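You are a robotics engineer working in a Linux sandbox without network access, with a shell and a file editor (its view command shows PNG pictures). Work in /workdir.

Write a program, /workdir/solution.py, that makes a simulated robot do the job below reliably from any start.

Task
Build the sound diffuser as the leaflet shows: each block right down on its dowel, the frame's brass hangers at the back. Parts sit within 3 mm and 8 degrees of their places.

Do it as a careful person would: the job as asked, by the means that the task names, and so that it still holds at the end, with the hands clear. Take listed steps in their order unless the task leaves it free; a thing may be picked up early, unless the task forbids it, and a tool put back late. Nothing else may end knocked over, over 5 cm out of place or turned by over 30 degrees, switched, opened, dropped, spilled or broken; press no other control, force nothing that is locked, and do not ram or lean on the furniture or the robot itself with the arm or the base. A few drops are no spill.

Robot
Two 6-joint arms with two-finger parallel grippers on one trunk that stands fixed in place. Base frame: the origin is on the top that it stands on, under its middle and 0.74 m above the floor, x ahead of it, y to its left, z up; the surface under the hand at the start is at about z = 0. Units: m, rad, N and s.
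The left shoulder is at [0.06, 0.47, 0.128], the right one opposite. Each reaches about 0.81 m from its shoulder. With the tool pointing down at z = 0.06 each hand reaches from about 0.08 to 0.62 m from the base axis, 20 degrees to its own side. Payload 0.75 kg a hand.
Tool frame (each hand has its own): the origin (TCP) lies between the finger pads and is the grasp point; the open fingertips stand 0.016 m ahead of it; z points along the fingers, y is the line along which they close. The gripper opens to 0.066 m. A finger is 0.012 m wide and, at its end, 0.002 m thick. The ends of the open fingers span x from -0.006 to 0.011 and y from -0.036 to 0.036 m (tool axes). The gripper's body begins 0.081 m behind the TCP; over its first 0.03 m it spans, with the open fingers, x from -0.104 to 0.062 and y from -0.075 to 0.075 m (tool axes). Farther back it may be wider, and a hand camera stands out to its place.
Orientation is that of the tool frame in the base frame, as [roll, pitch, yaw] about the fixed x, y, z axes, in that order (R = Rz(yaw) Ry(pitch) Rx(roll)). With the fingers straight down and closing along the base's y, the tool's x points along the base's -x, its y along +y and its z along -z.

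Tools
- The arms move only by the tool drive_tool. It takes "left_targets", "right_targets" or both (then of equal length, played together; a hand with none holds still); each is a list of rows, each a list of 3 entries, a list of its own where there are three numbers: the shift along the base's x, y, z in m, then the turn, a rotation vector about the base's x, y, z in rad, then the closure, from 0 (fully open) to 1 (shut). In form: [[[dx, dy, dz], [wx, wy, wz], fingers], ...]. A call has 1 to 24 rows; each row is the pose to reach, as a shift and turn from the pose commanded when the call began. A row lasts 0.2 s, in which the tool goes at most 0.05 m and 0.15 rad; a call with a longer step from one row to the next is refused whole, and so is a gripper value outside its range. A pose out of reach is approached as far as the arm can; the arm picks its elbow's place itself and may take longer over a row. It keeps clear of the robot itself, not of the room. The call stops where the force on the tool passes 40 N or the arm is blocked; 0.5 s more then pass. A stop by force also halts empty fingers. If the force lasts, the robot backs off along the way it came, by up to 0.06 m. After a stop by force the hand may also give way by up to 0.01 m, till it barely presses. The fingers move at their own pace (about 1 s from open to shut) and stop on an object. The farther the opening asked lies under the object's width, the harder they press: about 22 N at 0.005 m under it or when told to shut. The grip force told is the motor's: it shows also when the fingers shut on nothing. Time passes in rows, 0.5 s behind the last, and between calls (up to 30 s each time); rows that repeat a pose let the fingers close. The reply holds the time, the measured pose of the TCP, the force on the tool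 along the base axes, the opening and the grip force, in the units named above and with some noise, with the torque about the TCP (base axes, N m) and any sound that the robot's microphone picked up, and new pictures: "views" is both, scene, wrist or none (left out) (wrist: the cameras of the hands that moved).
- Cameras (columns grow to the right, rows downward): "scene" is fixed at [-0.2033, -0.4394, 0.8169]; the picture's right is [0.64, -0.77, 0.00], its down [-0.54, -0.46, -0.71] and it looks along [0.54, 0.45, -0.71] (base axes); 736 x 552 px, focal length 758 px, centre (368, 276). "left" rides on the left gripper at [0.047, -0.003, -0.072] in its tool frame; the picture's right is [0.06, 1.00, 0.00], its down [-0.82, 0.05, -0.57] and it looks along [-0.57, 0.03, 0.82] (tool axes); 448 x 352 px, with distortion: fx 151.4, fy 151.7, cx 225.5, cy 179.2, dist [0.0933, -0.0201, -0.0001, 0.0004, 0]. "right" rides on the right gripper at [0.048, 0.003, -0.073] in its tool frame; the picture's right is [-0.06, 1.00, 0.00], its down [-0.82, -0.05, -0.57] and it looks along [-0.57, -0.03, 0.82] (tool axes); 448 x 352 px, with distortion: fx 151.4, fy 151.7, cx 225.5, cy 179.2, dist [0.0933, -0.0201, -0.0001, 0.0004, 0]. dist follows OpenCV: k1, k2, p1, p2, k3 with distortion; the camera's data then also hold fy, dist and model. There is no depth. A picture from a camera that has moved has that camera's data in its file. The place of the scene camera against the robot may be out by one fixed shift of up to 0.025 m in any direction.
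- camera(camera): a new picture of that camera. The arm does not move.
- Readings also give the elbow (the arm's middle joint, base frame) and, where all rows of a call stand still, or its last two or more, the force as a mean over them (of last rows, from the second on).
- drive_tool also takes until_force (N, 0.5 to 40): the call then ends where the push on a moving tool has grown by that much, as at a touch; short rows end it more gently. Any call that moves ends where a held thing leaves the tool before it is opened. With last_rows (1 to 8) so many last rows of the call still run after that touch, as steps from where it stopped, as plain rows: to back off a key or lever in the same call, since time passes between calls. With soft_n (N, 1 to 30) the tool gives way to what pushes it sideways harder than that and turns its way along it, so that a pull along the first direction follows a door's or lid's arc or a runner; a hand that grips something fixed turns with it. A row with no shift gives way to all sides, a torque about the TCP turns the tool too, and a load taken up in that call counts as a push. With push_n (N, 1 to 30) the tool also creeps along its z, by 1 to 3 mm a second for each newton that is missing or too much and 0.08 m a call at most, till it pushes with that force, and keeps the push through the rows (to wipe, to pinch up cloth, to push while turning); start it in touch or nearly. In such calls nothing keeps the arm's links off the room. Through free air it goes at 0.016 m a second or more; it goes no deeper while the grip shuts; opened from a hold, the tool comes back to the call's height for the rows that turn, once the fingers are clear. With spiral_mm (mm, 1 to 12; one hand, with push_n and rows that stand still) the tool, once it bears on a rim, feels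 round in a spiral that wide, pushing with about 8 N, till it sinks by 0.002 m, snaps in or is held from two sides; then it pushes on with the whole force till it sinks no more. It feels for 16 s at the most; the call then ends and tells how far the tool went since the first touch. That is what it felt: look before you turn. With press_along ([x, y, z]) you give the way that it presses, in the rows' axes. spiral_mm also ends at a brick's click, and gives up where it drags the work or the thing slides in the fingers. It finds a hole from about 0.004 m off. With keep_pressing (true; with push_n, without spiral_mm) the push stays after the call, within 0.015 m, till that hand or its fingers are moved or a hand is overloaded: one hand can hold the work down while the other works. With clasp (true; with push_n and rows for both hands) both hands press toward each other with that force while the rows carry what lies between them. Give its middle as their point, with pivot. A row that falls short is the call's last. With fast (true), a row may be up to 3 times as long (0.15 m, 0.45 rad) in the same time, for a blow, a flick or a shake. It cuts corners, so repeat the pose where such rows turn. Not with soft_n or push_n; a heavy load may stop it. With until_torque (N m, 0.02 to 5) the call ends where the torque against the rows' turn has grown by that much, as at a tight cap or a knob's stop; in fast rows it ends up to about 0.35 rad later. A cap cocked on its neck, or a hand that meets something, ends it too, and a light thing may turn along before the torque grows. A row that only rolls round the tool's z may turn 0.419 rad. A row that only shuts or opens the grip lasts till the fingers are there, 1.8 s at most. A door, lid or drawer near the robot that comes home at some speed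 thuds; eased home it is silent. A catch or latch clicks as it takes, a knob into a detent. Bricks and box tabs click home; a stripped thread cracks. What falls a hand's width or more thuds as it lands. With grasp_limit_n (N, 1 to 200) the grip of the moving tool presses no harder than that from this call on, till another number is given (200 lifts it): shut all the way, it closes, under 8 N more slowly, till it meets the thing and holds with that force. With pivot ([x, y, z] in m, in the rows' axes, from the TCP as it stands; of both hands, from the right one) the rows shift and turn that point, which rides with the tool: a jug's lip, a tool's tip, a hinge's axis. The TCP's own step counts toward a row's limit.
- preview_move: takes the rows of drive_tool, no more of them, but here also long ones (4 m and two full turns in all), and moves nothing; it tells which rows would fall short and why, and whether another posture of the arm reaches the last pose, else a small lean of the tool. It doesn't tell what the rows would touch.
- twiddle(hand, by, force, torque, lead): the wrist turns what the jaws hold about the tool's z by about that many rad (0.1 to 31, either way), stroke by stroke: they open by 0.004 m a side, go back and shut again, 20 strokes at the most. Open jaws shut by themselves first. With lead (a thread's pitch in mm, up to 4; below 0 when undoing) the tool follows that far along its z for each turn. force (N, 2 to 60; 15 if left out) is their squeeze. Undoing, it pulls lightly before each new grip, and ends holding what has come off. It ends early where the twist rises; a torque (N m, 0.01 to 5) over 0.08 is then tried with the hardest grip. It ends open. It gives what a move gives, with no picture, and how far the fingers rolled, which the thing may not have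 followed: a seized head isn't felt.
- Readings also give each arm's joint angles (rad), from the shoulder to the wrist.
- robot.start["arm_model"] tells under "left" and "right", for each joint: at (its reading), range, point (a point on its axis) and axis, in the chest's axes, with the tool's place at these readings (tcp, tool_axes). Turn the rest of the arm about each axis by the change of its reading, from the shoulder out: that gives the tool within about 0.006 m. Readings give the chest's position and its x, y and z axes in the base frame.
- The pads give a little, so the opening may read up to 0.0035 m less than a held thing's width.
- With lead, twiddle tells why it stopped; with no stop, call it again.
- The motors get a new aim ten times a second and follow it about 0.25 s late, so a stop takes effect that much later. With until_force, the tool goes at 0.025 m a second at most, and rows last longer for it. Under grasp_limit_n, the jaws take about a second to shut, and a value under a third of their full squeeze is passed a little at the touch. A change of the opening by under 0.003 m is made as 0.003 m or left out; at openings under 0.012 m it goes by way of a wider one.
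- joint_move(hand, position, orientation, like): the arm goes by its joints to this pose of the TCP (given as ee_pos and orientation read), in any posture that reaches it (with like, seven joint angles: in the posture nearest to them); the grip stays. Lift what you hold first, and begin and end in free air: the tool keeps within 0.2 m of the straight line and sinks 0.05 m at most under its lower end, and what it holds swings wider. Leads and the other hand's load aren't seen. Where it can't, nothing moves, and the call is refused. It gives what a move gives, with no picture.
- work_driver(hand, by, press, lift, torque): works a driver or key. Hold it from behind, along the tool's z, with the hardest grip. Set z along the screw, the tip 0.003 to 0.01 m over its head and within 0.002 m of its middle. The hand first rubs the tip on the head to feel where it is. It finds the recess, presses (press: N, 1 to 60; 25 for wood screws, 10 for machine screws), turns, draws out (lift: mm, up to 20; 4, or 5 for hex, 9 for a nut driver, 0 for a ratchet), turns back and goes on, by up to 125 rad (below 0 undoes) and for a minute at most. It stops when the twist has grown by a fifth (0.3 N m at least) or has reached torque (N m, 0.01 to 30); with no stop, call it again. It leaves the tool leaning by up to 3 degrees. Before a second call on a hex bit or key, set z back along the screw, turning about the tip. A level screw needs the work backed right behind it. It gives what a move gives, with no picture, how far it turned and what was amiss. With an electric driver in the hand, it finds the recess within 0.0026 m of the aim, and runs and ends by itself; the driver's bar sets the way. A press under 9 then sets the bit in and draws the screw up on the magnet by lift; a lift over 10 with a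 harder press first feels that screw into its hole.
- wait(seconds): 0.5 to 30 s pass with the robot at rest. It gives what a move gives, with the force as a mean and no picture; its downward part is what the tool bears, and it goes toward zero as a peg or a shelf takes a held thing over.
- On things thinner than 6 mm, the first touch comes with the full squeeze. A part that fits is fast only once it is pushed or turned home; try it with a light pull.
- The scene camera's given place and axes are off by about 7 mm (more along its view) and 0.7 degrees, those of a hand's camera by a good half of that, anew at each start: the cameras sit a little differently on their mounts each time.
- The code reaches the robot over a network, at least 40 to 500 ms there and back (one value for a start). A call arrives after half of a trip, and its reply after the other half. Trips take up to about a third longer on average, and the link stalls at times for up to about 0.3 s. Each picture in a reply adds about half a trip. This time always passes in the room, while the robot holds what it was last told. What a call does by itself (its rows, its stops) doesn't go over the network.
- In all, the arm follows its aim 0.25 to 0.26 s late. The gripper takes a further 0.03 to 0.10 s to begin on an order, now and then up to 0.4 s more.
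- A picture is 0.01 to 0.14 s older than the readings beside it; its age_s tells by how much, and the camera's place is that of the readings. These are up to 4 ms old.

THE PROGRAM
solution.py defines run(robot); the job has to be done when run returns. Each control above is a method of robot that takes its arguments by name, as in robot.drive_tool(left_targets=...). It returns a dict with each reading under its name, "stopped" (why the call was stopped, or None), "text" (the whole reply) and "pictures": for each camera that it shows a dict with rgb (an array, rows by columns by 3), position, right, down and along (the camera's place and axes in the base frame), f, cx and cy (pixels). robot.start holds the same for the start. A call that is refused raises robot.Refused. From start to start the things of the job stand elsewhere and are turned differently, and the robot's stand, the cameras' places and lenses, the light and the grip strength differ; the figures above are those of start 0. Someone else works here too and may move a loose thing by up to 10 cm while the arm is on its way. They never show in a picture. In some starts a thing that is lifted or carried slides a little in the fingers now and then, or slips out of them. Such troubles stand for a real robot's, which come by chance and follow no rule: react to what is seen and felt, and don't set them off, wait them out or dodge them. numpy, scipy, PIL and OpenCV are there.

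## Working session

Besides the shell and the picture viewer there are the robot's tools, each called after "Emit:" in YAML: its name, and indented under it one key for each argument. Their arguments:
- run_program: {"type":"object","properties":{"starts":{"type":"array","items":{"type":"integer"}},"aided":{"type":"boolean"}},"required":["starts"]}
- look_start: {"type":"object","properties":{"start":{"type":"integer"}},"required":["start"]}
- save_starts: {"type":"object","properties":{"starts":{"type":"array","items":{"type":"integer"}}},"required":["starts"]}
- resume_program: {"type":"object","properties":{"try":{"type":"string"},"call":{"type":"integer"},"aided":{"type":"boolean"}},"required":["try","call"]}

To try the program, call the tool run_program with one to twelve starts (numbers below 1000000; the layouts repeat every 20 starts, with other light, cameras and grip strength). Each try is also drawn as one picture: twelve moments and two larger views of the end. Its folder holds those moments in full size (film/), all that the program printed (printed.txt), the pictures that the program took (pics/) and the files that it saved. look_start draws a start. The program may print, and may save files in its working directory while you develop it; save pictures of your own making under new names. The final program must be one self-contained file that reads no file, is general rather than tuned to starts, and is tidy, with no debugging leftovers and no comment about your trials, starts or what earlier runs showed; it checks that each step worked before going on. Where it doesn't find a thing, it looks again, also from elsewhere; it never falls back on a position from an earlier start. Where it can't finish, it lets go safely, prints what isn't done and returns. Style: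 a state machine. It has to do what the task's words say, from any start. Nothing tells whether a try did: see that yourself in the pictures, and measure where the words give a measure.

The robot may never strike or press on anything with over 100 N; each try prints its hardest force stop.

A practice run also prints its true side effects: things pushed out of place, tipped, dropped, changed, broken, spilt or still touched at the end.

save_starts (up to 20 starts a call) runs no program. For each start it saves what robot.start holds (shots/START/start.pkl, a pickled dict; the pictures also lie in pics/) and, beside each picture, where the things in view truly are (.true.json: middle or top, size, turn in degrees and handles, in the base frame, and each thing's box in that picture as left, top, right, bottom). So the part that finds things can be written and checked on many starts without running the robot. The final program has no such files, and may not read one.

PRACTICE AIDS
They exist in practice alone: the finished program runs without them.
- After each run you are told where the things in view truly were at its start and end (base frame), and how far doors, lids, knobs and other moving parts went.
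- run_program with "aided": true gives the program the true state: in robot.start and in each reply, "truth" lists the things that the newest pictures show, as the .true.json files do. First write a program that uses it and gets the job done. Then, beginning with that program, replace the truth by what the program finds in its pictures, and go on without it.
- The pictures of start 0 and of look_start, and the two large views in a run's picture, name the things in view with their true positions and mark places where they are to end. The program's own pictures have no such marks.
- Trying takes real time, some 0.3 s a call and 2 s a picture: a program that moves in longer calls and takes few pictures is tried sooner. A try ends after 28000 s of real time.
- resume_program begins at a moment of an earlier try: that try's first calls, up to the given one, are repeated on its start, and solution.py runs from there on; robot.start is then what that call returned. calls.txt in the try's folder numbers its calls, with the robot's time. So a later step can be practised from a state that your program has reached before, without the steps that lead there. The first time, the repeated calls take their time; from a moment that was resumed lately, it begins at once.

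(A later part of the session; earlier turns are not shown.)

```bash
cd /workdir && cat src/00_head.py src/10_things.py src/60_room.py
```

```text
"""Builds the sound diffuser: eighteen blocks go on the dowels of a frame, shortest first.

The arms' readings are only roughly true, so all fine work is done by sight. Each picture of a hand
camera is matched against the edges of the frame, the blocks and the fingers, and one Kalman filter
keeps the places of the things together with the errors of the arms and of the cameras' mounts.
"""
import contextlib
import itertools

import cv2
import numpy as np
from scipy.spatial.transform import Rotation

# The kinds of block in the order of the leaflet's steps, and its view from above (back row first).
SHORT, MEDIUM, LONG, EXTRA = range(4)
NAMES = ("short", "medium", "long", "extra long")
LENGTHS = (0.030, 0.055, 0.080, 0.105)
LEAFLET = ((EXTRA, MEDIUM, LONG, SHORT, EXTRA, MEDIUM),
           (SHORT, LONG, EXTRA, MEDIUM, SHORT, LONG),
           (MEDIUM, EXTRA, SHORT, LONG, MEDIUM, SHORT))

# Colours: those of the four kinds (bare wood looks like a short block), then the frame's, then any.
WOOD, GREY, ANY = SHORT, 4, 5

# Sizes of the parts in m. The frame's x runs along its rows, its y towards the hangers.
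HALF, BEVEL = 0.019, 0.00015
PITCH = 0.0391
FRAME_OUTER = np.array([0.1299, 0.0711])
FRAME_INNER = np.array([0.1180, 0.0593])
FLOOR_Z, RIM_Z = 0.015, 0.025
DOWEL, DOWEL_RADIUS = 0.016, 0.0038
TRAY_Z = 0.004

# The outline of a finger in tool axes, y counted from its pad: knuckle, both corners of the tip, root.
FINGER = np.array([[0.0174, 0.0212, -0.0277], [0.0087, 0.0002, 0.0179],
                   [-0.0011, -0.0002, 0.0169], [-0.0243, 0.0063, -0.0453]])
PAD = np.array([0.003, 0.0, 0.008])     # the middle of the pads' touch on a block
FULL_OPENING = 0.066

DEG = np.pi / 180
UP = np.array([0.0, 0.0, 1.0])


# ---------------------------------------------------------------- poses

def turn(vector):
    """The rotation matrix of a rotation vector."""
    return cv2.Rodrigues(np.asarray(vector, float))[0]


def pose(rotation=None, place=None):
    matrix = np.eye(4)
    if rotation is not None:
        matrix[:3, :3] = rotation
    if place is not None:
        matrix[:3, 3] = place
    return matrix


def upright(x, y, z, yaw):
    return pose(turn(UP * yaw), (x, y, z))


def inverse(matrix):
    return pose(matrix[:3, :3].T, -matrix[:3, :3].T @ matrix[:3, 3])


def carry(matrix, points):
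    return points @ matrix[:3, :3].T + matrix[:3, 3]


def nudged(matrix, step):
    """The pose shifted by step[:3] and turned about its own origin by step[3:]."""
    return pose(turn(step[3:]) @ matrix[:3, :3], matrix[:3, 3] + step[:3])


def raised(matrix, height):
    return pose(None, UP * height) @ matrix


def gap(goal, matrix):
    """The step by which matrix has to be nudged to become goal."""
    spin = Rotation.from_matrix(goal[:3, :3] @ matrix[:3, :3].T).as_rotvec()
    return np.r_[goal[:3, 3] - matrix[:3, 3], spin]


def apart(first, second, lever):
    """How far two poses lie apart. A turn counts by what it moves the end of a lever."""
    step = gap(first, second)
    return max(length(step[:3]), length(step[3:]) * lever)


def yaw_of(matrix):
    return np.arctan2(matrix[1, 0] - matrix[0, 1], matrix[0, 0] + matrix[1, 1])


def tilt_of(matrix):
    return np.arccos(np.clip(matrix[2, 2], -1, 1))


def wrapped(angle, period=2 * np.pi):
    return (angle + period / 2) % period - period / 2


def length(vectors):
    return np.linalg.norm(vectors, axis=-1)


def pairs(items):
    return list(zip(items, items[1:]))


def unit(vectors):
    return vectors / (length(vectors)[..., None] + 1e-12)


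def spread(shift, spin):
    """Six standard deviations of a pose from those of its place and of its turn."""
    return np.r_[np.broadcast_to(shift, 3), np.broadcast_to(spin, 3)]


def twist_map(axes, origin):
    """Maps a step in these axes and about this origin to a step in base axes about the base's origin."""
    matrix = np.zeros((6, 6))
    matrix[:3, :3] = matrix[3:, 3:] = axes
    matrix[:3, 3:] = np.cross(origin, axes.T).T
    return matrix


# ---------------------------------------------------------------- the things

def along(start, end, count):
    """Points spread over a line, clear of its ends, and the line's direction at each."""
    start, end = np.asarray(start, float), np.asarray(end, float)
    shares = (np.arange(count)[:, None] + 1) / (count + 1)
    return start + shares * (end - start), np.tile(unit(end - start), (count, 1))


def box(half_x, half_y, bottom, top):
    return np.array([-half_x, -half_y, bottom]), np.array([half_x, half_y, top])


def lattice(*ranges):
    return np.array(list(itertools.product(*(np.linspace(*each) for each in ranges))))


def box_edges(low, high, spacing):
    """Points on the twelve edges of a box, with the edge's direction and its two faces' normals."""
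    points, directions, normals = [], [], []
    for axis in range(3):
        others = [other for other in range(3) if other != axis]
        count = max(3, round((high[axis] - low[axis]) / spacing))
        for signs in itertools.product((-1, 1), repeat=2):
            start, end = np.array(low), np.array(high)
            for other, sign in zip(others, signs):
                start[other] = end[other] = high[other] if sign > 0 else low[other]
            line = along(start, end, count)
            points.append(line[0])
            directions.append(line[1])
            normals.append(np.tile(np.eye(3)[others] * np.array(signs)[:, None], (count, 1, 1)))
    return np.vstack(points), np.vstack(directions), np.vstack(normals)


class Thing:
    """A rigid thing. Its pose is kept in the axes of its parent: the base (None), the frame or an arm."""

    def __init__(self):
        self.local = None       # None while its place is not known
        self.parent = None
        self.slot = None        # its six numbers in the filter
        self.match = None       # the share of its edges found in the last picture; None if out of view

    @property
    def pose(self):
        return self.local if self.parent is None else self.parent.pose @ self.local

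    @property
    def place(self):
        return self.pose[:3, 3]

    @property
    def parts(self):
        """The thing with all that sits in it."""
        return [self]

    def steps(self, sizes):
        """Three shifts and three turns of these sizes in the parent's axes. A held thing turns about the pads."""
        steps = np.diag(sizes)
        if isinstance(self.parent, Arm):
            steps[3:, :3] = np.cross(steps[3:, 3:], self.local[:3, 3] - PAD)
        return steps


class Fixture(Thing):
    """Something that only stands in the way."""
    colour = ANY

    def __init__(self, local, *boxes):
        super().__init__()
        self.local, self.boxes = local, boxes


class Block(Thing):
    """A block. Its origin is the mouth of its hole, and z runs up its length."""

    def __init__(self, kind):
        super().__init__()
        self.kind = self.colour = kind
        self.length = LENGTHS[kind]
        self.boxes = [box(HALF - BEVEL, HALF - BEVEL, BEVEL, self.length - BEVEL)]
        self.edges = box_edges(*self.boxes[0], 0.004)[:2]

    @property
    def middle(self):
        return carry(self.pose, UP * self.length / 2)

    def flipped(self, at):
        """The pose in which the block fills the same place with its ends swapped."""
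        return at @ pose(turn((np.pi, 0, 0)), UP * self.length)

    def marks(self):
        """Few points for a coarse search: on the edges, and on the faces with their normals and colours."""
        low, high = self.boxes[0]
        points, normals = [], []
        for axis, sign in itertools.product(range(3), (-1, 1)):
            for shares in itertools.product((0.2, 0.8), repeat=2):
                points.append(low + (high - low) * np.insert(shares, axis, (sign + 1) / 2))
                normals.append(np.eye(3)[axis] * sign)
        return box_edges(low, high, 0.016), (np.array(points), np.array(normals), np.full(len(points), self.kind))


CELLS = list(itertools.product(range(3), range(6)))


def cell_place(cell):
    """The foot of a cell's dowel in the frame's axes."""
    return np.array([(cell[1] - 2.5) * PITCH, (1 - cell[0]) * PITCH, FLOOR_Z])


def rectangle(half, z, spacing):
    corners = [(half[0] * x, half[1] * y, z) for x, y in ((-1, -1), (1, -1), (1, 1), (-1, 1), (-1, -1))]
    lines = [along(a, b, round(length(np.subtract(b, a)) / spacing)) for a, b in zip(corners, corners[1:])]
    return np.vstack([line[0] for line in lines]), np.vstack([line[1] for line in lines])


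class Frame(Thing):
    """The frame. Its origin lies on the table under the middle of the dowels."""
    colour = GREY

    def __init__(self):
        super().__init__()
        self.seated = {}
        (a, b), (c, d) = FRAME_OUTER, FRAME_INNER
        self.boxes = [(np.array(low), np.array(high)) for low, high in (
            ((-a, -b, 0), (a, b, FLOOR_Z)), ((-a, -b, 0), (a, -d, RIM_Z)), ((-a, d, 0), (a, b, RIM_Z)),
            ((-a, -b, 0), (-c, b, RIM_Z)), ((c, -b, 0), (a, b, RIM_Z)))]
        rings = [rectangle(half, z, 0.006) for half, z in (
            (FRAME_OUTER, RIM_Z), (FRAME_INNER, RIM_Z), (FRAME_INNER, FLOOR_Z))]
        self.edges = np.vstack([ring[0] for ring in rings]), np.vstack([ring[1] for ring in rings])
        angles = np.arange(32) * np.pi / 16
        circle = np.c_[np.cos(angles), np.sin(angles), 0 * angles]
        self.dowel = np.vstack([circle * DOWEL_RADIUS, circle * DOWEL_RADIUS + UP * (DOWEL - 0.0017),
                                circle * (DOWEL_RADIUS - 0.0007) + UP * DOWEL])

    @property
    def parts(self):
        return [self, *self.seated.values()]

    def marks(self):
        """Like a block's marks, and with the tops of the blocks that the frame holds."""
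        rings = [rectangle(FRAME_OUTER, RIM_Z, 0.015), rectangle(FRAME_INNER, RIM_Z, 0.02)]
        points = list(rectangle((FRAME_OUTER + FRAME_INNER) / 2, RIM_Z, 0.04)[0])
        colours = [GREY] * len(points)
        for cell in CELLS:
            foot, block = cell_place(cell), self.seated.get(cell)
            if block:
                ring = rectangle((HALF, HALF), block.length, 0.02)
                rings.append((ring[0] + foot, ring[1]))
                points += list(ring[0] * (0.6, 0.6, 1) + foot)
                colours += [block.kind] * len(ring[0])
            else:
                points += [foot + UP * (DOWEL - 0.002)] * 3 + [foot + (0.014, 0.014, 0)]
                colours += [WOOD] * 3 + [GREY]
        lines = np.vstack([ring[0] for ring in rings]), np.vstack([ring[1] for ring in rings])
        return ((*lines, np.tile(UP, (len(lines[0]), 2, 1))),
                (np.array(points), np.tile(UP, (len(points), 1)), np.array(colours)))


def cast(things, origin, targets):
    """Casts rays through the targets. Gives for each ray the share of the way to its first hit, the
    number of the thing that it hits (or -1) and a label of the face."""
    nearest = np.full(len(targets), np.inf)
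    owners = np.full(len(targets), -1)
    faces = np.zeros(len(targets), int)
    rays = targets - origin
    directions = unit(rays)
    for number, thing in enumerate(things):
        back = inverse(thing.pose)
        start = carry(back, origin)
        for low, high in thing.boxes:
            middle = ((low + high) / 2 - start) @ back[:3, :3]
            near = np.flatnonzero((directions @ middle) ** 2 > middle @ middle - length(high - low) ** 2 / 4)
            local = rays[near] @ back[:3, :3].T + 1e-12
            first, second = (low - start) / local, (high - start) / local
            entries = np.minimum(first, second)
            entry, axis = entries.max(1), entries.argmax(1)
            hit = (entry > 0) & (entry < np.maximum(first, second).min(1)) & (entry < nearest[near])
            near, entry, axis = near[hit], entry[hit], axis[hit]
            plane = np.where(start[axis] < low[axis], low[axis], high[axis])
            nearest[near], owners[near] = entry, number
            faces[near] = (number + 1) * 100000 + axis * 10000 + np.round(plane * 1e4).astype(int)
    return nearest, owners, faces


def distance(points, at, boxes):
    """The least distance of the points from boxes that are given in the axes of a pose; below 0 inside."""
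    low, high = np.transpose(boxes, (1, 0, 2))
    beyond = abs(carry(inverse(at), points)[:, None] - (low + high) / 2) - (high - low) / 2
    return (length(np.maximum(beyond, 0)) + np.minimum(beyond.max(-1), 0)).min()


# ---------------------------------------------------------------- planning

WIDE, LOOSE = 0.048, 0.045              # the least opening to take a block, and that to let it go
HOVER = 0.022                           # the room under a block or the fingertips before they go down
# Points on the gripper's body, the camera and the wrist, in tool axes.
PALM = np.vstack([lattice((-0.104, 0.062, 9), (-0.075, 0.075, 8), (-0.111, -0.081, 2)),
                  carry(pose(turn((0, -35 * DEG, 0)), (0.047, 0, -0.072)),
                        lattice((-0.023, 0.023, 4), (-0.023, 0.023, 4), (-0.025, 0.003, 2))),
                  lattice((-0.04, 0.04, 3), (-0.04, 0.04, 3), (-0.24, -0.15, 3))])


def hand_points(opening):
    """Points on the outside of a hand in tool axes: the wedges of the fingers, then the rest."""
    fingers = np.vstack([
        lattice((-0.006 - 0.37 * back, 0.011 + 0.2 * back, 3), (opening / 2, opening / 2 + 0.003 + 0.42 * back, 2),
                (0.0175 - back, 0.0175 - back, 1))
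        for back in (0, 0.005, 0.01, 0.016, 0.023, 0.03, 0.04, 0.052, 0.066, 0.08, 0.095)])
    return np.vstack([fingers, fingers * (1, -1, 1), PALM])


def block_points(block, held):
    """Points on a held block in tool axes."""
    return carry(held, lattice((-HALF, HALF, 4), (-HALF, HALF, 4), (0, block.length, 5)))


def grip(lean, height):
    """A block's pose in tool axes when the hand leans so against it and the pads touch it at that height."""
    axes = pointing(0, lean * DEG)
    return inverse(pose(axes, UP * height - axes @ PAD))


def top_grips(block):
    """The grips that can put a block on a dowel, each with a cost. Deep ones are the cheapest."""
    grips = []
    for lean, depth in itertools.product((0, 8, 15, 22, 30), (0.027, 0.0195, 0.016)):
        tip = min(pointing(0, lean * DEG)[2] @ ((x, 0, 0.0175) - PAD) for x in (-0.002, 0.01))
        if depth < block.length - 0.009:
            grips.append((abs(lean - 15) * 0.05 + (0.027 - depth) * 150, grip(lean, block.length - depth - tip)))
    return grips


def turning_grips(block):
    """Grips from all round, to turn a block over. Those near its middle are the cheapest."""
    aside = max(0.0, block.length / 2 - 0.02)
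    grips = [(abs(shift) * 20, pose(None, (0, 0, 0.004)) @ grip(lean, block.length / 2 + shift))
             for lean in range(-180, 180, 10) for shift in {-aside, 0.0, aside}]
    return [(cost, held) for cost, held in grips if distance(PALM, held, block.boxes) > 0.01]


def quarter_turns(at):
    """The four poses in which a block fills the same place."""
    return [at @ upright(0, 0, 0, k * np.pi / 2) for k in range(4)]


def backed(tool, height):
    """The tool drawn back upwards, but square to the line along which the fingers close."""
    return pose(None, unit(UP - tool[:3, 1] * tool[2, 1]) * height) @ tool


class Room:
    """The obstacles as they stand now, apart from the things left out."""

    def __init__(self, model, *left_out):
        self.things = [Fixture(thing.pose, *thing.boxes) for thing in model.things + model.fixtures
                       if thing not in left_out and not isinstance(thing.parent, Arm)]
        if model.frame.local is not None and model.frame not in left_out:
            low, high = box(DOWEL_RADIUS, DOWEL_RADIUS, 0, DOWEL)
            self.things.append(Fixture(model.frame.pose, *[(cell_place(cell) + low, cell_place(cell) + high)
                                                           for cell in CELLS]))
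        self.radii = np.array([length(abs(np.array(thing.boxes)).max(1)).max() for thing in self.things])
        self.places = np.array([thing.place for thing in self.things])

    def clearance(self, points, tools, least=0.04, table=True):
        """The least room (up to the given one) round points in tool axes with the tool at each of the poses."""
        for tool in tools:
            moved = carry(tool, points)
            least = min(least, moved[:, 2].min()) if table else least
            for number in np.flatnonzero(length(self.places - tool[:3, 3]) < self.radii + 0.2):
                near = length(moved - self.places[number]) < self.radii[number] + max(least, 0)
                if near.any():
                    least = min(least, distance(moved[near], self.things[number].pose, self.things[number].boxes))
        return least

    def heights(self, places):
        """How high the obstacles stand at these places of the table."""
        sky = np.r_[places.mean(0), 100.0]
        return (1 - np.minimum(cast(self.things, sky, np.c_[places, np.zeros(len(places))])[0], 1)) * sky[2]

    def headroom(self, points, tool, margin):
        """How far the tool has to rise for the points to be above all that lies near them."""
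        for rise in np.arange(0, 0.2, 0.005):
            if self.clearance(points, [raised(tool, rise)]) >= margin:
                return rise
        return 0.2

    def route(self, arm, goal, points, margin=0.02):
        """Paths of postures from the arm's pose to the goal: straight up, across, and straight down."""
        end, best = arm.posture(goal), (-1.0, None)
        if end is None:
            return None
        rises = (0, 0.02, 0.04, 0.06, 0.085, 0.11, 0.14)
        ups, downs = ([arm.line(raised(tool, rise), joints) for rise in rises]
                      for tool, joints in ((arm.pose, arm.joints), (goal, end)))
        ups, downs = ([path for path in paths if path is not None] or [joints[None]]
                      for paths, joints in ((ups, arm.joints), (downs, end)))
        for up, down in sorted(itertools.product(ups, downs), key=lambda both: len(both[0]) + len(both[1])):
            for tuck in (0, 0.25):
                shares = np.linspace(0, 1, int(abs(down[-1] - up[-1]).max() / 0.06) + 3)[:, None]
                swing = up[-1] + shares * (down[-1] - up[-1]) + np.sin(shares * np.pi) * tuck * np.array(
                    [0, -1, 0.3, 0, 0.7, 0])
                if max(map(arm.elbow_out, swing)) > max(arm.bound, arm.elbow_out(swing[0])) + 0.01:
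                    continue
                room = self.clearance(points, [arm.true_chain(joints)[0] for joints in swing])
                if room > best[0]:
                    best = room, [path for path in (up, swing, down[::-1]) if abs(path[-1] - path[0]).max() > 1e-3]
                if room >= margin:
                    return best[1]
        return best[1] if best[0] > 0.004 else None


def access(arm, room, block, at, held, opening, spare=0.0):
    """The cheapest quarter turn in which the arm gets down to a block's pose, and its cost. A plan asks for
    some reach and room to spare."""
    best = None, np.inf
    for quarter, turned in enumerate(quarter_turns(at)):
        tool = turned @ inverse(held)
        if tool[2, 2] > -0.45 + 10 * spare or abs(tool[2, 1]) > 0.75 or arm.stretch(tool) > REACH - spare:
            continue
        clear = room.clearance(hand_points(opening), [backed(tool, rise) for rise in (0, 0.02, 0.05)])
        lowest = carry(tool, PALM)[:, 2].min()
        if clear < 0.001 + 0.35 * spare or lowest < 0.005 + 1.8 * spare:
            continue
        top = raised(tool, 0.055)
        top = raised(top, spare + max(room.headroom(block_points(block, held), top, HOVER),
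                                      room.headroom(hand_points(opening), top, 0.007 + spare)))
        joints = arm.posture(top)
        if joints is None or arm.stretch(top) > REACH - spare or arm.shuns(arm.line(tool, joints)):
            continue
        cost = (max(0, 0.01 - clear) * 200 + max(0, arm.stretch(top) - 0.54) * 40 + max(0, 0.75 + tool[2, 2]) * 8
                + max(0, 0.03 - lowest) * 80 + abs(joints[3]) * 0.5 + max(0, 0.4 - joints[4]) * 4
                + abs(joints[5]) * 0.3)
        best = min(best, (quarter, cost), key=lambda item: item[1])
    return best


def usable(arm, room, block, at, grips, opening):
    """Those of the grips with which the arm gets down to a block's pose, with that cost added, cheapest first."""
    grips = [(cost + access(arm, room, block, at, held, opening, 0.005)[1], held) for cost, held in grips]
    return sorted([each for each in grips if each[0] < np.inf], key=lambda each: each[0])


def transfers(arm, room, block, start, goal, grips):
    """Those of the grips with which the arm takes the block from one pose to another, cheapest first."""
    if max(length(at[:3, 3] - arm.shoulder) for at in (start, goal)) > REACH + WRIST:
        return []
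    return usable(arm, room, block, start, usable(arm, room, block, goal, grips, LOOSE), WIDE)


def resting_places(block, spots):
    """The poses in which a block may be put at free spots: standing, lying, and standing on its head."""
    standing = [spot @ upright(0, 0, 0, yaw) for spot in spots for yaw in (0, np.pi / 4)]
    flat = pose(turn((0, np.pi / 2, 0)), (-block.length / 2, 0, HALF))
    lying = [spot @ upright(0, 0, 0, k * np.pi / 2) @ flat for spot in standing[:6] for k in range(4)]
    return standing, lying, [block.flipped(spot) for spot in standing[:6]]


def frame_ways(frame):
    """Ways for the tool to lift the frame by its two middle dowels, turn it square with its hangers at the
    back and put it down. Each is a list of poses; those that move it least come first."""
    start, angle = frame.pose, wrapped(-np.pi / 2 - yaw_of(frame.pose))
    for nearer, spin, side in itertools.product((0, 0.02, 0.04), (angle, angle - np.sign(angle) * 2 * np.pi), (1, -1)):
        axes = pointing(side * np.pi / 2, 0)
        tool = pose(axes, UP * (FLOOR_Z + 0.0125) - axes @ PAD)
        lifted = [upright(start[0, 3] - nearer, start[1, 3], 0.03, yaw_of(start) + spin * share)
                  for share in np.linspace(0, 1, 9)]
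        yield [at @ tool for at in [start, raised(start, 0.03)] + lifted]


def passes(frame, cell):
    """The heights at which a block meets something on its way down to a cell. With each comes the offset from
    the dowel that leaves the most room there, and that the taller neighbours allow."""
    offsets, rooms = grid(np.zeros(2), 0.0018, 0.0003), []
    for other, block in frame.seated.items():
        step = np.array([other[1] - cell[1], cell[0] - other[0]])
        if abs(step).max() == 1:
            rooms.append((block.length, np.where(step, PITCH - 2 * HALF - offsets * step, -1).max(1)))
    result = []
    for height in sorted({top for top, _ in rooms}, reverse=True):
        ahead = np.min([room for top, room in rooms if top == height], axis=0)
        squeeze = sum(np.minimum(room + 0.0002, 0) for top, room in rooms if top > height)
        result.append((height, offsets[(np.minimum(ahead, 0.0026) + 3 * squeeze - 0.2 * length(offsets)).argmax()]))
    return result + [(DOWEL, np.zeros(2))]


class Ground:
    """Where a block may be stood: where pictures have shown the bare table, and where blocks stood at first."""

    def __init__(self):
        self.points = lattice((0.05, 0.6, 56), (-0.8, 0.8, 161), (0, 0, 1)).reshape(56, 161, 3)
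        self.bare = np.zeros((56, 161), np.uint8)
        self.stands = []

    def watch(self, picture):
        pixels, shown = picture.project(self.points)
        shown &= (picture.at(picture.covered, pixels) == 0) & (length(self.points - picture.camera[:3, 3]) < 0.45)
        self.bare[shown] = picture.at(picture.table, pixels)[shown] > 0.5

    def extent(self, side):
        """How far the table has been seen to go to one side."""
        return (self.points[0, self.bare.sum(0) >= 5, 1] * side).max(initial=0)

    def spots(self, room, arms):
        """Free places that lie apart from each other. Those with more room and nearer the arms come first."""
        free = cv2.blur(self.bare.astype(np.float32), (9, 9), borderType=cv2.BORDER_CONSTANT) > 0.96
        places = np.vstack([self.points[::2, ::2][free[::2, ::2]]] + self.stands)
        rooms = np.array([room.clearance(UP[None] * 0.02, [pose(None, place)], 0.09, False) for place in places])
        ways = np.max([abs(length(places - arm.shoulder) - 0.38) for arm in arms], axis=0)
        rated = np.where(rooms > 0.045, 1 + 2 * rooms - ways, 0)
        return best_poses(np.array([pose(None, place) for place in places]), rated, 8, 0.05, 0)
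```

```bash
cd /workdir && cat src/50_search.py src/70_body.py
```

```text
# ---------------------------------------------------------------- searching

def upright_poses(places, z, yaws):
    """A stack of upright poses: each of the places at each of the yaws."""
    poses = np.tile(np.array([upright(0, 0, z, yaw) for yaw in yaws]), (len(places), 1, 1))
    poses[:, :2, 3] = np.repeat(places, len(yaws), axis=0)
    return poses


def grid(middle, reach, step):
    offsets = np.arange(-reach, reach + step / 2, step)
    return np.stack(np.meshgrid(offsets, offsets), -1).reshape(-1, 2) + middle[:2]


def ratings(thing, poses, picture, blur, others=()):
    """How well the picture's colours and edges agree with a thing at each of many poses (0 to 1)."""
    (points, directions, faces), (spots, normals, colours) = thing.marks()
    eye, result = picture.camera[:3, 3], np.zeros(len(poses))

    def shown(marks, pixels, inside):
        clear = cast(others, eye, marks.reshape(-1, 3))[0].reshape(inside.shape) > 1 if others else True
        return inside & clear & (picture.at(picture.covered, pixels) == 0)

    for first in range(0, len(poses), 2000):
        index = np.arange(first, min(first + 2000, len(poses)))
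        axes, places = poses[index, :3, :3].transpose(0, 2, 1), poses[index, None, :3, 3]
        local_eye = (eye - places) @ poses[index, :3, :3]
        marks = spots @ axes + places
        pixels, inside = picture.project(marks)
        facing = np.maximum(0, (unit(local_eye - spots) * normals).sum(-1) - 0.1)
        weights = facing * shown(marks, pixels, inside)
        colour = (weights * picture.at(picture.colours, pixels, colours)).sum(1) / (
            0.8 * weights.sum(1) + 0.2 * facing.sum(1) + 1e-6)
        good = colour > 0.5
        marks = points @ axes[good] + places[good]
        pixels, inside, across = picture.across(marks, directions @ axes[good])
        facing = (((local_eye[good] - points)[:, :, None] * faces).sum(-1) > 0).any(-1)
        weights = facing & shown(marks, pixels, inside)
        edge = (weights * picture.strength(pixels, across, blur)).sum(1) / (
            0.7 * weights.sum(1) + 0.3 * facing.sum(1) + 1e-6)
        result[index[good]] = colour[good] * edge
    return result


def polished(thing, start, picture, others, steps):
    """Climbs from a pose to the best rated one near it, by ever smaller random steps."""
    random, rating = np.random.default_rng(0), 0.0
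    for scale, blur in ((1.0, 1.8), (0.7, 1.5), (0.4, 1.1), (0.2, 1.0)):
        moves = np.r_[np.zeros((1, 6)), random.normal(size=(200, 6)) @ steps * scale]
        poses = np.tile(start, (len(moves), 1, 1))
        poses[:, :3, :3] = Rotation.from_rotvec(moves[:, 3:]).as_matrix() @ start[:3, :3]
        poses[:, :3, 3] += moves[:, :3]
        rated = ratings(thing, poses, picture, blur, others)
        start, rating = poses[rated.argmax()], rated.max()
    return start, rating


def on_dowels(start, picture):
    """Moves a pose of the bare frame till its dowels lie on the small light spots near them."""
    feet = np.array([cell_place(cell) + UP * 0.011 for cell in CELLS])
    firmness = np.diag(1 / spread(0.02, 0.06))
    for reach in (9, 9, 7, 5, 4, 3):
        points = carry(start, feet)
        pixels, inside = picture.project(points)
        offsets = picture.spots() - pixels[:, None]
        offsets = offsets[np.arange(len(feet)), length(offsets).argmin(1)]
        weights = inside * np.exp(-(length(offsets) / reach) ** 2)
        slopes = np.stack([picture.project(carry(nudged(start, step * 1e-5), feet))[0] - pixels
                           for step in np.eye(6)], -1) * 1e5
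        start = nudged(start, np.linalg.lstsq(np.r_[(slopes * weights[:, None, None]).reshape(-1, 6), firmness],
                                              np.r_[(offsets * weights[:, None]).ravel(), np.zeros(6)], rcond=None)[0])
    return start


def best_poses(poses, rated, count, apart, least):
    """The best rated poses that lie apart from each other."""
    rated, best = rated.copy(), []
    while len(best) < count and len(rated) and rated.max() > least:
        best.append(poses[rated.argmax()])
        rated[length(poses[:, :3, 3] - best[-1][:3, 3]) < apart] = 0
    return best


def find_fingers(model, arm, picture):
    """Finds where the camera sits on the hand from the outline of the open fingers."""
    picture.camera = arm.camera
    points, directions = finger_lines(arm)
    sideways, deep = np.arange(-0.009, 0.0091, 0.001), np.arange(-0.021, 0.0211, 0.0015)
    shifts = np.array(list(itertools.product(sideways, sideways, deep))) @ arm.mount[:3, :3].T
    pixels, _, normals = picture.across(points - (shifts @ arm.pose[:3, :3].T)[:, None], directions)
    arm.mount = nudged(arm.mount, np.r_[shifts[picture.strength(pixels, normals, 1.8).mean(1).argmax()], 0, 0, 0])
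    model.confirm(arm, picture, arm, 1.5)


def frame_sightings(frame, picture, middle, reach, yaws, others):
    """The poses near the given place at which the picture may show the frame, the best first."""
    poses = upright_poses(grid(middle, reach, 0.006), 0, yaws)
    starts = best_poses(poses, ratings(frame, poses, picture, 2.5, others), 5, 0.02, 0.05)
    steps = np.diag(spread((0.004, 0.004, 0.009), 0.04))
    found = [polished(frame, start, picture, others, steps) for start in starts]
    found = [seen for seen, rating in sorted(found, key=lambda item: -item[1])[:3] if rating > 0.25]
    return found if frame.seated else found + [on_dowels(seen, picture) for seen in found]


def hanger_votes(frame, picture):
    """How much brass the picture shows behind the frame's +y side and behind its -y side."""
    patch = np.array(list(itertools.product(np.arange(0.055, 0.095, 0.002), np.arange(0.074, 0.1, 0.002), [0.003])))
    votes = []
    for side in (1, -1):
        pixels, inside = picture.project(carry(frame.pose, np.r_[patch * (1, side, 1), patch * (-1, side, 1)]))
        votes.append((picture.at(picture.brass, pixels) * inside).mean())
    return np.array(votes)


def find_leaflet(model, picture):
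    """Finds the foot of the leaflet, which leans on its stand behind the frame, and enters it as an obstacle."""
    xs = np.arange(0.115, 0.4, 0.004) + model.frame.place[0]
    ys = np.arange(-0.4, 0.4, 0.01) + model.frame.place[1]
    pixels, inside = picture.project(np.stack([*np.meshgrid(xs, ys), np.zeros((len(ys), len(xs)))], -1))
    white = cv2.blur(picture.at(picture.paper, pixels) * inside, (5, 1)) > 0.55
    feet = np.c_[xs[white.argmax(1)], ys][white.any(1)]
    best = feet[:0]
    for a, b in itertools.combinations(feet[::3], 2):
        slope = (b[0] - a[0]) / (b[1] - a[1])
        near = feet[abs(feet[:, 0] - a[0] - slope * (feet[:, 1] - a[1])) < 0.008]
        best = near if len(near) > len(best) and abs(slope) < 0.5 else best
    if len(best) >= 12:
        line, middle = np.polyfit(best[:, 1], best[:, 0], 1), (best[0, 1] + best[-1, 1]) / 2
        half = max(0.21, 0.42 - (best[-1, 1] - best[0, 1]) / 2)
        foot = upright(np.polyval(line, middle), middle, 0, -np.arctan(line[0])) @ pose(turn((0, 30 * DEG, 0)))
        model.fixtures.append(Fixture(foot @ pose(None, (0.045, 0, 0)), box(0.05, half, 0, 0.3)))
    return len(best) >= 12


def overlapping(block, at, others):
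    """Whether a block at this pose would stand in another thing."""
    points = carry(at, np.array([(x, y, block.length * z) for x in (-0.014, 0, 0.014) for y in (-0.014, 0, 0.014)
                                 for z in (0.2, 0.5, 0.8)]))
    return any(distance(points, other.pose, other.boxes) < 0 for other in others)


def standing_sightings(kind, picture, middle, reach, others):
    """The poses near the given place at which the picture may show an upright block, with ratings."""
    block, places = Block(kind), grid(middle, reach, 0.005)
    tops = np.c_[places, np.full(len(places), TRAY_Z + block.length)]
    pixels, keep = picture.project(tops)
    keep &= (picture.at(picture.colours, pixels, kind) > 0.5) & (picture.at(picture.covered, pixels) == 0)
    keep &= cast(others, picture.camera[:3, 3], tops)[0] > 1
    poses = upright_poses(places[keep], TRAY_Z, np.arange(6) * 15 * DEG)
    starts = best_poses(poses, ratings(block, poses, picture, 1.8, others), 8, 0.02, 0.2)
    steps = np.diag(spread((0.003, 0.003, 0.002), (0, 0, 0.1)))
    return [(*polished(block, start, picture, others, steps), kind) for start in starts]


def find_frame(model, arm, picture, yaws):
    """Looks for the frame round where it should be, or ahead of the camera. Gives whether it is found."""
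    frame, saved, best = model.frame, model.saved(), (0.72, None)
    new = frame.local is None
    middle = arm.camera[:3, 3] + (0.06, 0, 0) if new else frame.place
    others = [block for block in model.things[1:] if block.parent is not frame]
    for seen in frame_sightings(frame, picture, middle, 0.13, yaws, others):
        if new:
            model.put(frame, None, upright(*seen[:2, 3], 0, yaw_of(seen)), spread((0, 0, 2e-4), (1e-4, 1e-4, 0)))
        if new or arm.registered:
            model.loosen(frame, spread((0.1, 0.1, 0), (0, 0, 1)))
        model.sight(arm, frame, seen)
        best = max(best, (model.confirm(arm, picture, frame, 2.5), model.saved()), key=lambda item: item[0])
        model.restore(saved)
        model.aim(arm, picture)
    if best[1]:
        model.restore(best[1])
        arm.registered = True
    return best[1] is not None


def find_near(model, arm, picture, thing, leeway):
    """Looks for a thing that has shifted a little; the leeway is in its parent's axes. Gives whether it has found
    a pose that fits plainly better than the present one."""
    saved, before = model.saved(), model.support(arm, picture, thing)
    others = [other for other in model.things if other not in thing.parts]
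    axes = np.eye(3) if thing.parent is None else thing.parent.pose[:3, :3]
    seen = polished(thing, thing.pose, picture, others, thing.steps(leeway) @ np.kron(np.eye(2), axes.T))[0]
    model.loosen(thing, 2 * leeway)
    model.sight(arm, thing, seen)
    found = model.confirm(arm, picture, thing, 2.5) > SURE and model.support(arm, picture, thing) > 1.1 * before + 1.5
    if not found:
        model.restore(saved)
    return found


def find_standing(model, arm, picture, middle, reach):
    """Looks for the lost blocks as upright ones, the plainest first. Gives the blocks that it found."""
    found = []
    for least in (0.6, 0.45, 0.35):
        model.aim(arm, picture)
        kinds = {block.kind for block in model.lost}
        others = model.things + model.fixtures
        sightings = [each for kind in kinds for each in standing_sightings(kind, picture, middle, reach, others)]
        for seen, rating, kind in sorted(sightings, key=lambda item: -item[1]):
            block = next((block for block in model.lost if block.kind == kind), None)
            if rating < least or block is None or overlapping(block, seen, model.things + model.fixtures):
                continue
            saved = model.saved()
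            model.put(block, None, upright(*seen[:2, 3], TRAY_Z, yaw_of(seen)),
                      spread((0.03, 0.03, 0.0015), (0.002, 0.002, 0.1)))
            model.sight(arm, block, seen)
            if model.confirm(arm, picture, block, 2.0) > 0.68:
                found.append(block)
            else:
                model.restore(saved)
    return found


def flat_turns():
    """The rotations of a block that stands or lies flat."""
    return ([turn(UP * yaw * DEG) for yaw in range(0, 90, 15)]
            + [turn(UP * yaw * DEG) @ turn((0, np.pi / 2, 0)) for yaw in range(0, 180, 12)])


def tilted_turns():
    """The rotations of a block that leans on something."""
    return [turn(UP * yaw) @ turn((0, tilt * DEG, 0)) @ turn(UP * (roll * DEG - yaw * (tilt < 30)))
            for tilt, count in ((18, 6), (36, 12), (54, 16), (72, 18), (90, 18))
            for yaw in np.arange(count) * 2 * np.pi / count for roll in (0, 22.5, 45, 67.5)
            if tilt < 90 or roll and yaw < np.pi]


def resting_poses(block, room, middle, reach):
    """Poses of a block that has come to rest near a place: flat ones all over, tilted ones near other things."""
    step, rim = 0.005, 12
    count = round(reach / step) + rim
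    places = grid(middle, count * step, step).reshape(2 * count + 1, -1, 2)
    relief = np.maximum(room.heights(places.reshape(-1, 2)), TRAY_Z / 2).reshape(places.shape[:2])
    near = np.ones((2 * round(block.length / 2 / step) + 5,) * 2)
    uneven = cv2.dilate(relief, near) - cv2.erode(relief, near) > 0.008
    rows, columns = np.mgrid[rim:len(places) - rim, rim:len(places) - rim].reshape(2, -1)
    core = np.array([HALF, HALF, block.length / 2]) - 0.004
    skin = lattice(*[(-half, half, round(half / 0.004) + 1) for half in core])
    skin, poses = skin[(abs(skin) > core - 1e-6).any(1)], []
    for rotations, keep in ((flat_turns(), slice(None)), (tilted_turns(), uneven[rows, columns])):
        row, column = rows[keep], columns[keep]
        for rotation in rotations:
            points = skin @ rotation.T
            x, y = np.round(points[:, :2] / step).astype(int).T
            z = (relief[row[:, None] + y, column[:, None] + x] - points[:, 2]).max(1, initial=0) + 0.004
            poses.append(np.tile(pose(rotation), (len(z), 1, 1)))
            poses[-1][:, :3, 3] = np.c_[places[row, column], z] - rotation[:, 2] * block.length / 2
    return np.concatenate(poses)


def fallen_sightings(model, picture, kind, middle, reach):
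    """The poses near the given place at which the picture may show a block in any position, the best first."""
    block, others, eye = Block(kind), model.things + model.fixtures, picture.camera[:3, 3]
    poses = resting_poses(block, Room(model), middle, reach)
    for share in (0.5, 0.15, 0.85):
        points = poses[:, :3, 3] + poses[:, :3, 2] * block.length * share
        pixels, keep = picture.project(points)
        keep &= picture.at(picture.colours, pixels, kind) > 0.5
        if share == 0.5:
            keep &= picture.at(picture.covered, pixels) == 0
            owners = cast(others, eye, points[keep])[1]
            keep[keep] = np.array([other.colour != kind for other in others] + [True])[owners]
        poses = poses[keep]
    poses = poses[np.argsort(-ratings(block, poses, picture, 2.2))[:3000]]
    rated, starts = ratings(block, poses, picture, 2.2, others), []
    for _ in range(10):
        if rated.max(initial=0) > 0.2:
            starts.append(poses[rated.argmax()])
            ends = [poses[:, :3, 3] + poses[:, :3, 2] * block.length * share for share in (0, 1)]
            rated[sum(length(end - end[rated.argmax()]) for end in ends) < 0.02] = 0
    found = []
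    for seen in starts:
        for size in (1.0, 0.5):
            seen, rating = polished(block, seen, picture, others, size * np.diag(spread(0.003, 0.08)))
        if not overlapping(block, seen, others):
            found.append((seen, rating))
    return sorted(found, key=lambda item: -item[1])


def suspects(model, picture, kind):
    """The places at which a picture from above may show a lost block of a kind, the likeliest first."""
    places = []
    for seen, rating in fallen_sightings(model, picture, kind, picture.camera[:3, 3] + (0.06, 0, 0), 0.15):
        place = carry(seen, UP * LENGTHS[kind] / 2)
        if rating > 0.4 and all(length(place - other) > 0.035 for other in places):
            places.append(place)
    return places[:3]


def find_fallen(model, arm, picture, block, place):
    """Looks for a lost block in any position close to a place. Gives whether it is found."""
    saved, best = model.saved(), (0.68, None)
    model.aim(arm, picture)
    for seen, _ in fallen_sightings(model, picture, block.kind, place, 0.035)[:5]:
        model.put(block, None, seen, spread(0.005, 0.08))
        best = max(best, (model.confirm(arm, picture, block, 2.5), model.saved()), key=lambda item: item[0])
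        model.restore(saved)
    if best[1]:
        model.restore(best[1])
    return best[1] is not None


def shows_hole(model, picture, end):
    """Whether the picture shows a hole in the end of a block at this pose; None if that end doesn't show."""
    eye, angles = picture.camera[:3, 3], np.arange(12) * np.pi / 6
    circle = np.c_[np.cos(angles), np.sin(angles), 0 * angles]
    middles = lattice((-0.002, 0.002, 3), (-0.002, 0.002, 3), (0, 0, 1))
    points = carry(end, middles[:, None] + np.r_[circle * 0.0015, circle * 0.0075]).reshape(-1, 3)
    pixels, shown = picture.project(points)
    shown &= (cast(model.things, eye, points)[0] > 0.99) & (picture.at(picture.covered, pixels) == 0)
    slant = unit(eye - end[:3, 3]) @ -end[:3, 2]
    if not shown.all() or slant * 2 * DOWEL_RADIUS * picture.focal[0] / length(eye - end[:3, 3]) < 3:
        return None
    light = picture.at(picture.rgb, pixels).sum(1).reshape(len(middles), 2, -1)
    return (light[:, 0].mean(1) < 0.75 * np.percentile(light[:, 1], 25, axis=1)).any()


# ---------------------------------------------------------------- driving

class Setback(Exception):
    """A step did not work out."""


class Body:
    """The robot as the job uses it. One arm works at a time; it moves by true poses and keeps the model up to date."""

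    def __init__(self, robot):
        self.robot = robot
        self.arms = [Arm(name, robot.start) for name in ("left", "right")]
        self.model = Model(self.arms)
        self.ground = Ground()
        self.picture = None
        self.stopped = None

    @property
    def load(self):
        """The block in the working hand, or None."""
        return next((block for block in self.model.blocks if block.parent is self.arm), None)

    def take_in(self, reply):
        arm = self.arm
        self.model.read(reply)
        self.stopped = reply.get("stopped")
        if "out of reach" in reply.get("text", ""):
            self.stopped = "out of reach"
            arm.dead_ends.append(arm.joints)
        data = reply.get("pictures", {}).get(arm.name)
        if data:
            first = arm.table is None
            if first:
                arm.table = table_colour(data["rgb"])
            self.picture = Picture(data, arm.table)
            if first:
                find_fingers(self.model, arm, self.picture)
            self.model.aim(arm, self.picture)

    def send(self, commands, look=False):
        """Drives through commanded poses. Gives whether it got to their end without a stop."""
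        arm = self.arm
        rows = [arm.command]
        for command in commands:
            step = gap(command, rows[-1])
            parts = int(max(length(step[:3]) / 0.048, length(step[3:]) / 0.145)) + 1
            rows += [nudged(rows[-1], step * (k + 1) / parts) for k in range(parts)]
        for first in range(1, len(rows), 24):
            steps = [gap(row, arm.command) for row in rows[first:first + 24]]
            targets = [[step[:3].tolist(), step[3:].tolist(), arm.closure] for step in steps]
            views = {"views": "wrist"} if look and first + 24 >= len(rows) else {}
            self.take_in(self.robot.drive_tool(**{arm.name + "_targets": targets}, **views))
            arm.command = nudged(arm.command, steps[-1])
            if self.stopped:
                for each in self.arms:
                    each.halted()
                return False
        return True

    def follow(self, paths, speed=0.04, look=False, free=True):
        """Drives along paths of postures. A free move is one that should touch nothing."""
        arm = self.arm
        arm.way = arm.joints, paths[-1][-1] if paths else arm.joints
        commands = [command for path in paths for command in arm.commands(path, speed)] or [arm.command]
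        if not self.send(commands + commands[-1:], look):
            raise Setback("the %s arm was stopped: %s" % (arm.name, self.stopped))
        if self.load and abs(arm.opening - 2 * HALF) > 0.008:
            raise Setback("the block has left the fingers")
        if free and paths:
            arm.learn_trail()
            if arm.miss() > 0.03:
                raise Setback("the %s arm has not arrived" % arm.name)

    def move(self, goal, speed=0.03, **options):
        """Moves the tool straight to the goal."""
        path = self.arm.line(goal, self.arm.joints)
        if path is None:
            raise Setback("the %s arm does not reach that far" % self.arm.name)
        self.follow([path], speed, **options)

    def travel(self, goal, look=False):
        """Moves the tool to the goal over all obstacles."""
        arm, block = self.arm, self.load
        points = hand_points(max(arm.opening, FULL_OPENING * (1 - arm.closure)))
        if block:
            points = np.vstack([points, block_points(block, block.local)])
        paths = Room(self.model).route(arm, goal, points)
        if paths is None:
            raise Setback("the %s arm finds no way" % arm.name)
        self.follow(paths, look=look)

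    def set_opening(self, opening):
        self.arm.closure = 1 - opening / FULL_OPENING
        self.send([self.arm.command_for(self.arm.joints)] * 2)

    def lower_to_touch(self, depth):
        """Lowers the tool by that much at most, till it meets something."""
        arm = self.arm
        rows = [[[0.0, 0.0, -way], [0.0, 0.0, 0.0], arm.closure] for way in np.linspace(0, depth, 13)[1:].tolist()]
        self.take_in(self.robot.drive_tool(**{arm.name + "_targets": rows}, until_force=8))
        arm.halted()

    def park(self, arm):
        """Takes an arm out of the other one's way, unless it is there."""
        self.arm = arm
        if arm.pose[1, 3] * arm.side < 0.36 or arm.pose[2, 3] < 0.18:
            self.travel(pose(pointing(0, 0), (0.27, 0.42 * arm.side, 0.25)))

    def use(self, arm):
        self.park(self.arms[arm is self.arms[0]])
        self.arm = arm

    def keep_over_table(self):
        """Keeps the working arm from going out past the end of the table, where a wall may be."""
        arm = self.arm
        end = max(self.ground.extent(arm.side), arm.bound + 0.08)
        arm.bound = end - 0.08
        self.model.fixtures.append(Fixture(upright(0.2, (end + 0.04) * arm.side, 0, 0), box(0.5, 0.05, 0, 0.6)))

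    def free_at(self, goal, room):
        """Whether the open hand can be at a pose with reach and room to spare."""
        if self.arm.stretch(goal) > REACH - 0.012 or room.clearance(hand_points(FULL_OPENING), [goal]) < 0.018:
            return False
        joints = self.arm.posture(goal)
        return joints is not None and not self.arm.shuns(joints[None])

    def view(self, x, y, z, yaw=0.0, lean=0.0):
        """A pose above the table, or the nearest one at which the hand is free."""
        room, shifts = Room(self.model), lattice((-0.21, 0.21, 29), (-0.21, 0.21, 29), (0, 0.09, 4))
        for shift in shifts[length(shifts).argsort()]:
            goal = pose(pointing(yaw, lean), shift + (x, y, z))
            if self.free_at(goal, room):
                return goal
        raise Setback("the %s arm gets no view of a place" % self.arm.name)

    def lookout(self, *where):
        """Takes in a picture from above the table."""
        self.travel(self.view(*where), look=True)
        self.watch()
        self.ground.watch(self.picture)

    def gaze(self, target, normal, distances, leans=(0, 20, 35)):
        """Takes in a picture of a point from as nearly along a normal as may be. Gives whether it could."""
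        arm, room, views = self.arm, Room(self.model), []
        for yaw, lean, way in itertools.product(np.arange(-6, 6) * 30 * DEG, leans, distances):
            axes = pointing(yaw, lean * DEG)
            goal = pose(axes, target - axes @ (arm.mount[:3, 3] + UP * way))
            eye = target - axes[:, 2] * way
            hidden = cast(self.model.things, eye, target + lattice(*[(-0.012, 0.012, 2)] * 3))[0] < 1 - 0.03 / way
            views.append((axes[:, 2] @ normal + 3 * way + 0.05 * abs(yaw) + hidden.mean(), goal))
        for _, goal in sorted(views, key=lambda view: view[0])[:60]:
            if self.free_at(goal, room):
                self.travel(goal, look=True)
                self.watch()
                return True
        return False

    def watch(self):
        return self.model.watch(self.arm, self.picture)

    def match(self, thing, *leeways, enough=SURE):
        """The share of a thing's edges that the last picture shows. While that is not enough, the thing is
        looked for within one leeway after another."""
        for leeway in leeways:
            if (thing.match or 0) < enough and find_near(self.model, self.arm, self.picture, thing, leeway):
                self.watch()
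        return thing.match or 0

    def sees(self, thing, *leeways, enough=SURE):
        """Takes in the last picture. Gives whether it shows a thing within the leeways of where it should be."""
        self.watch()
        return self.match(thing, *leeways, enough=enough) >= SURE
```

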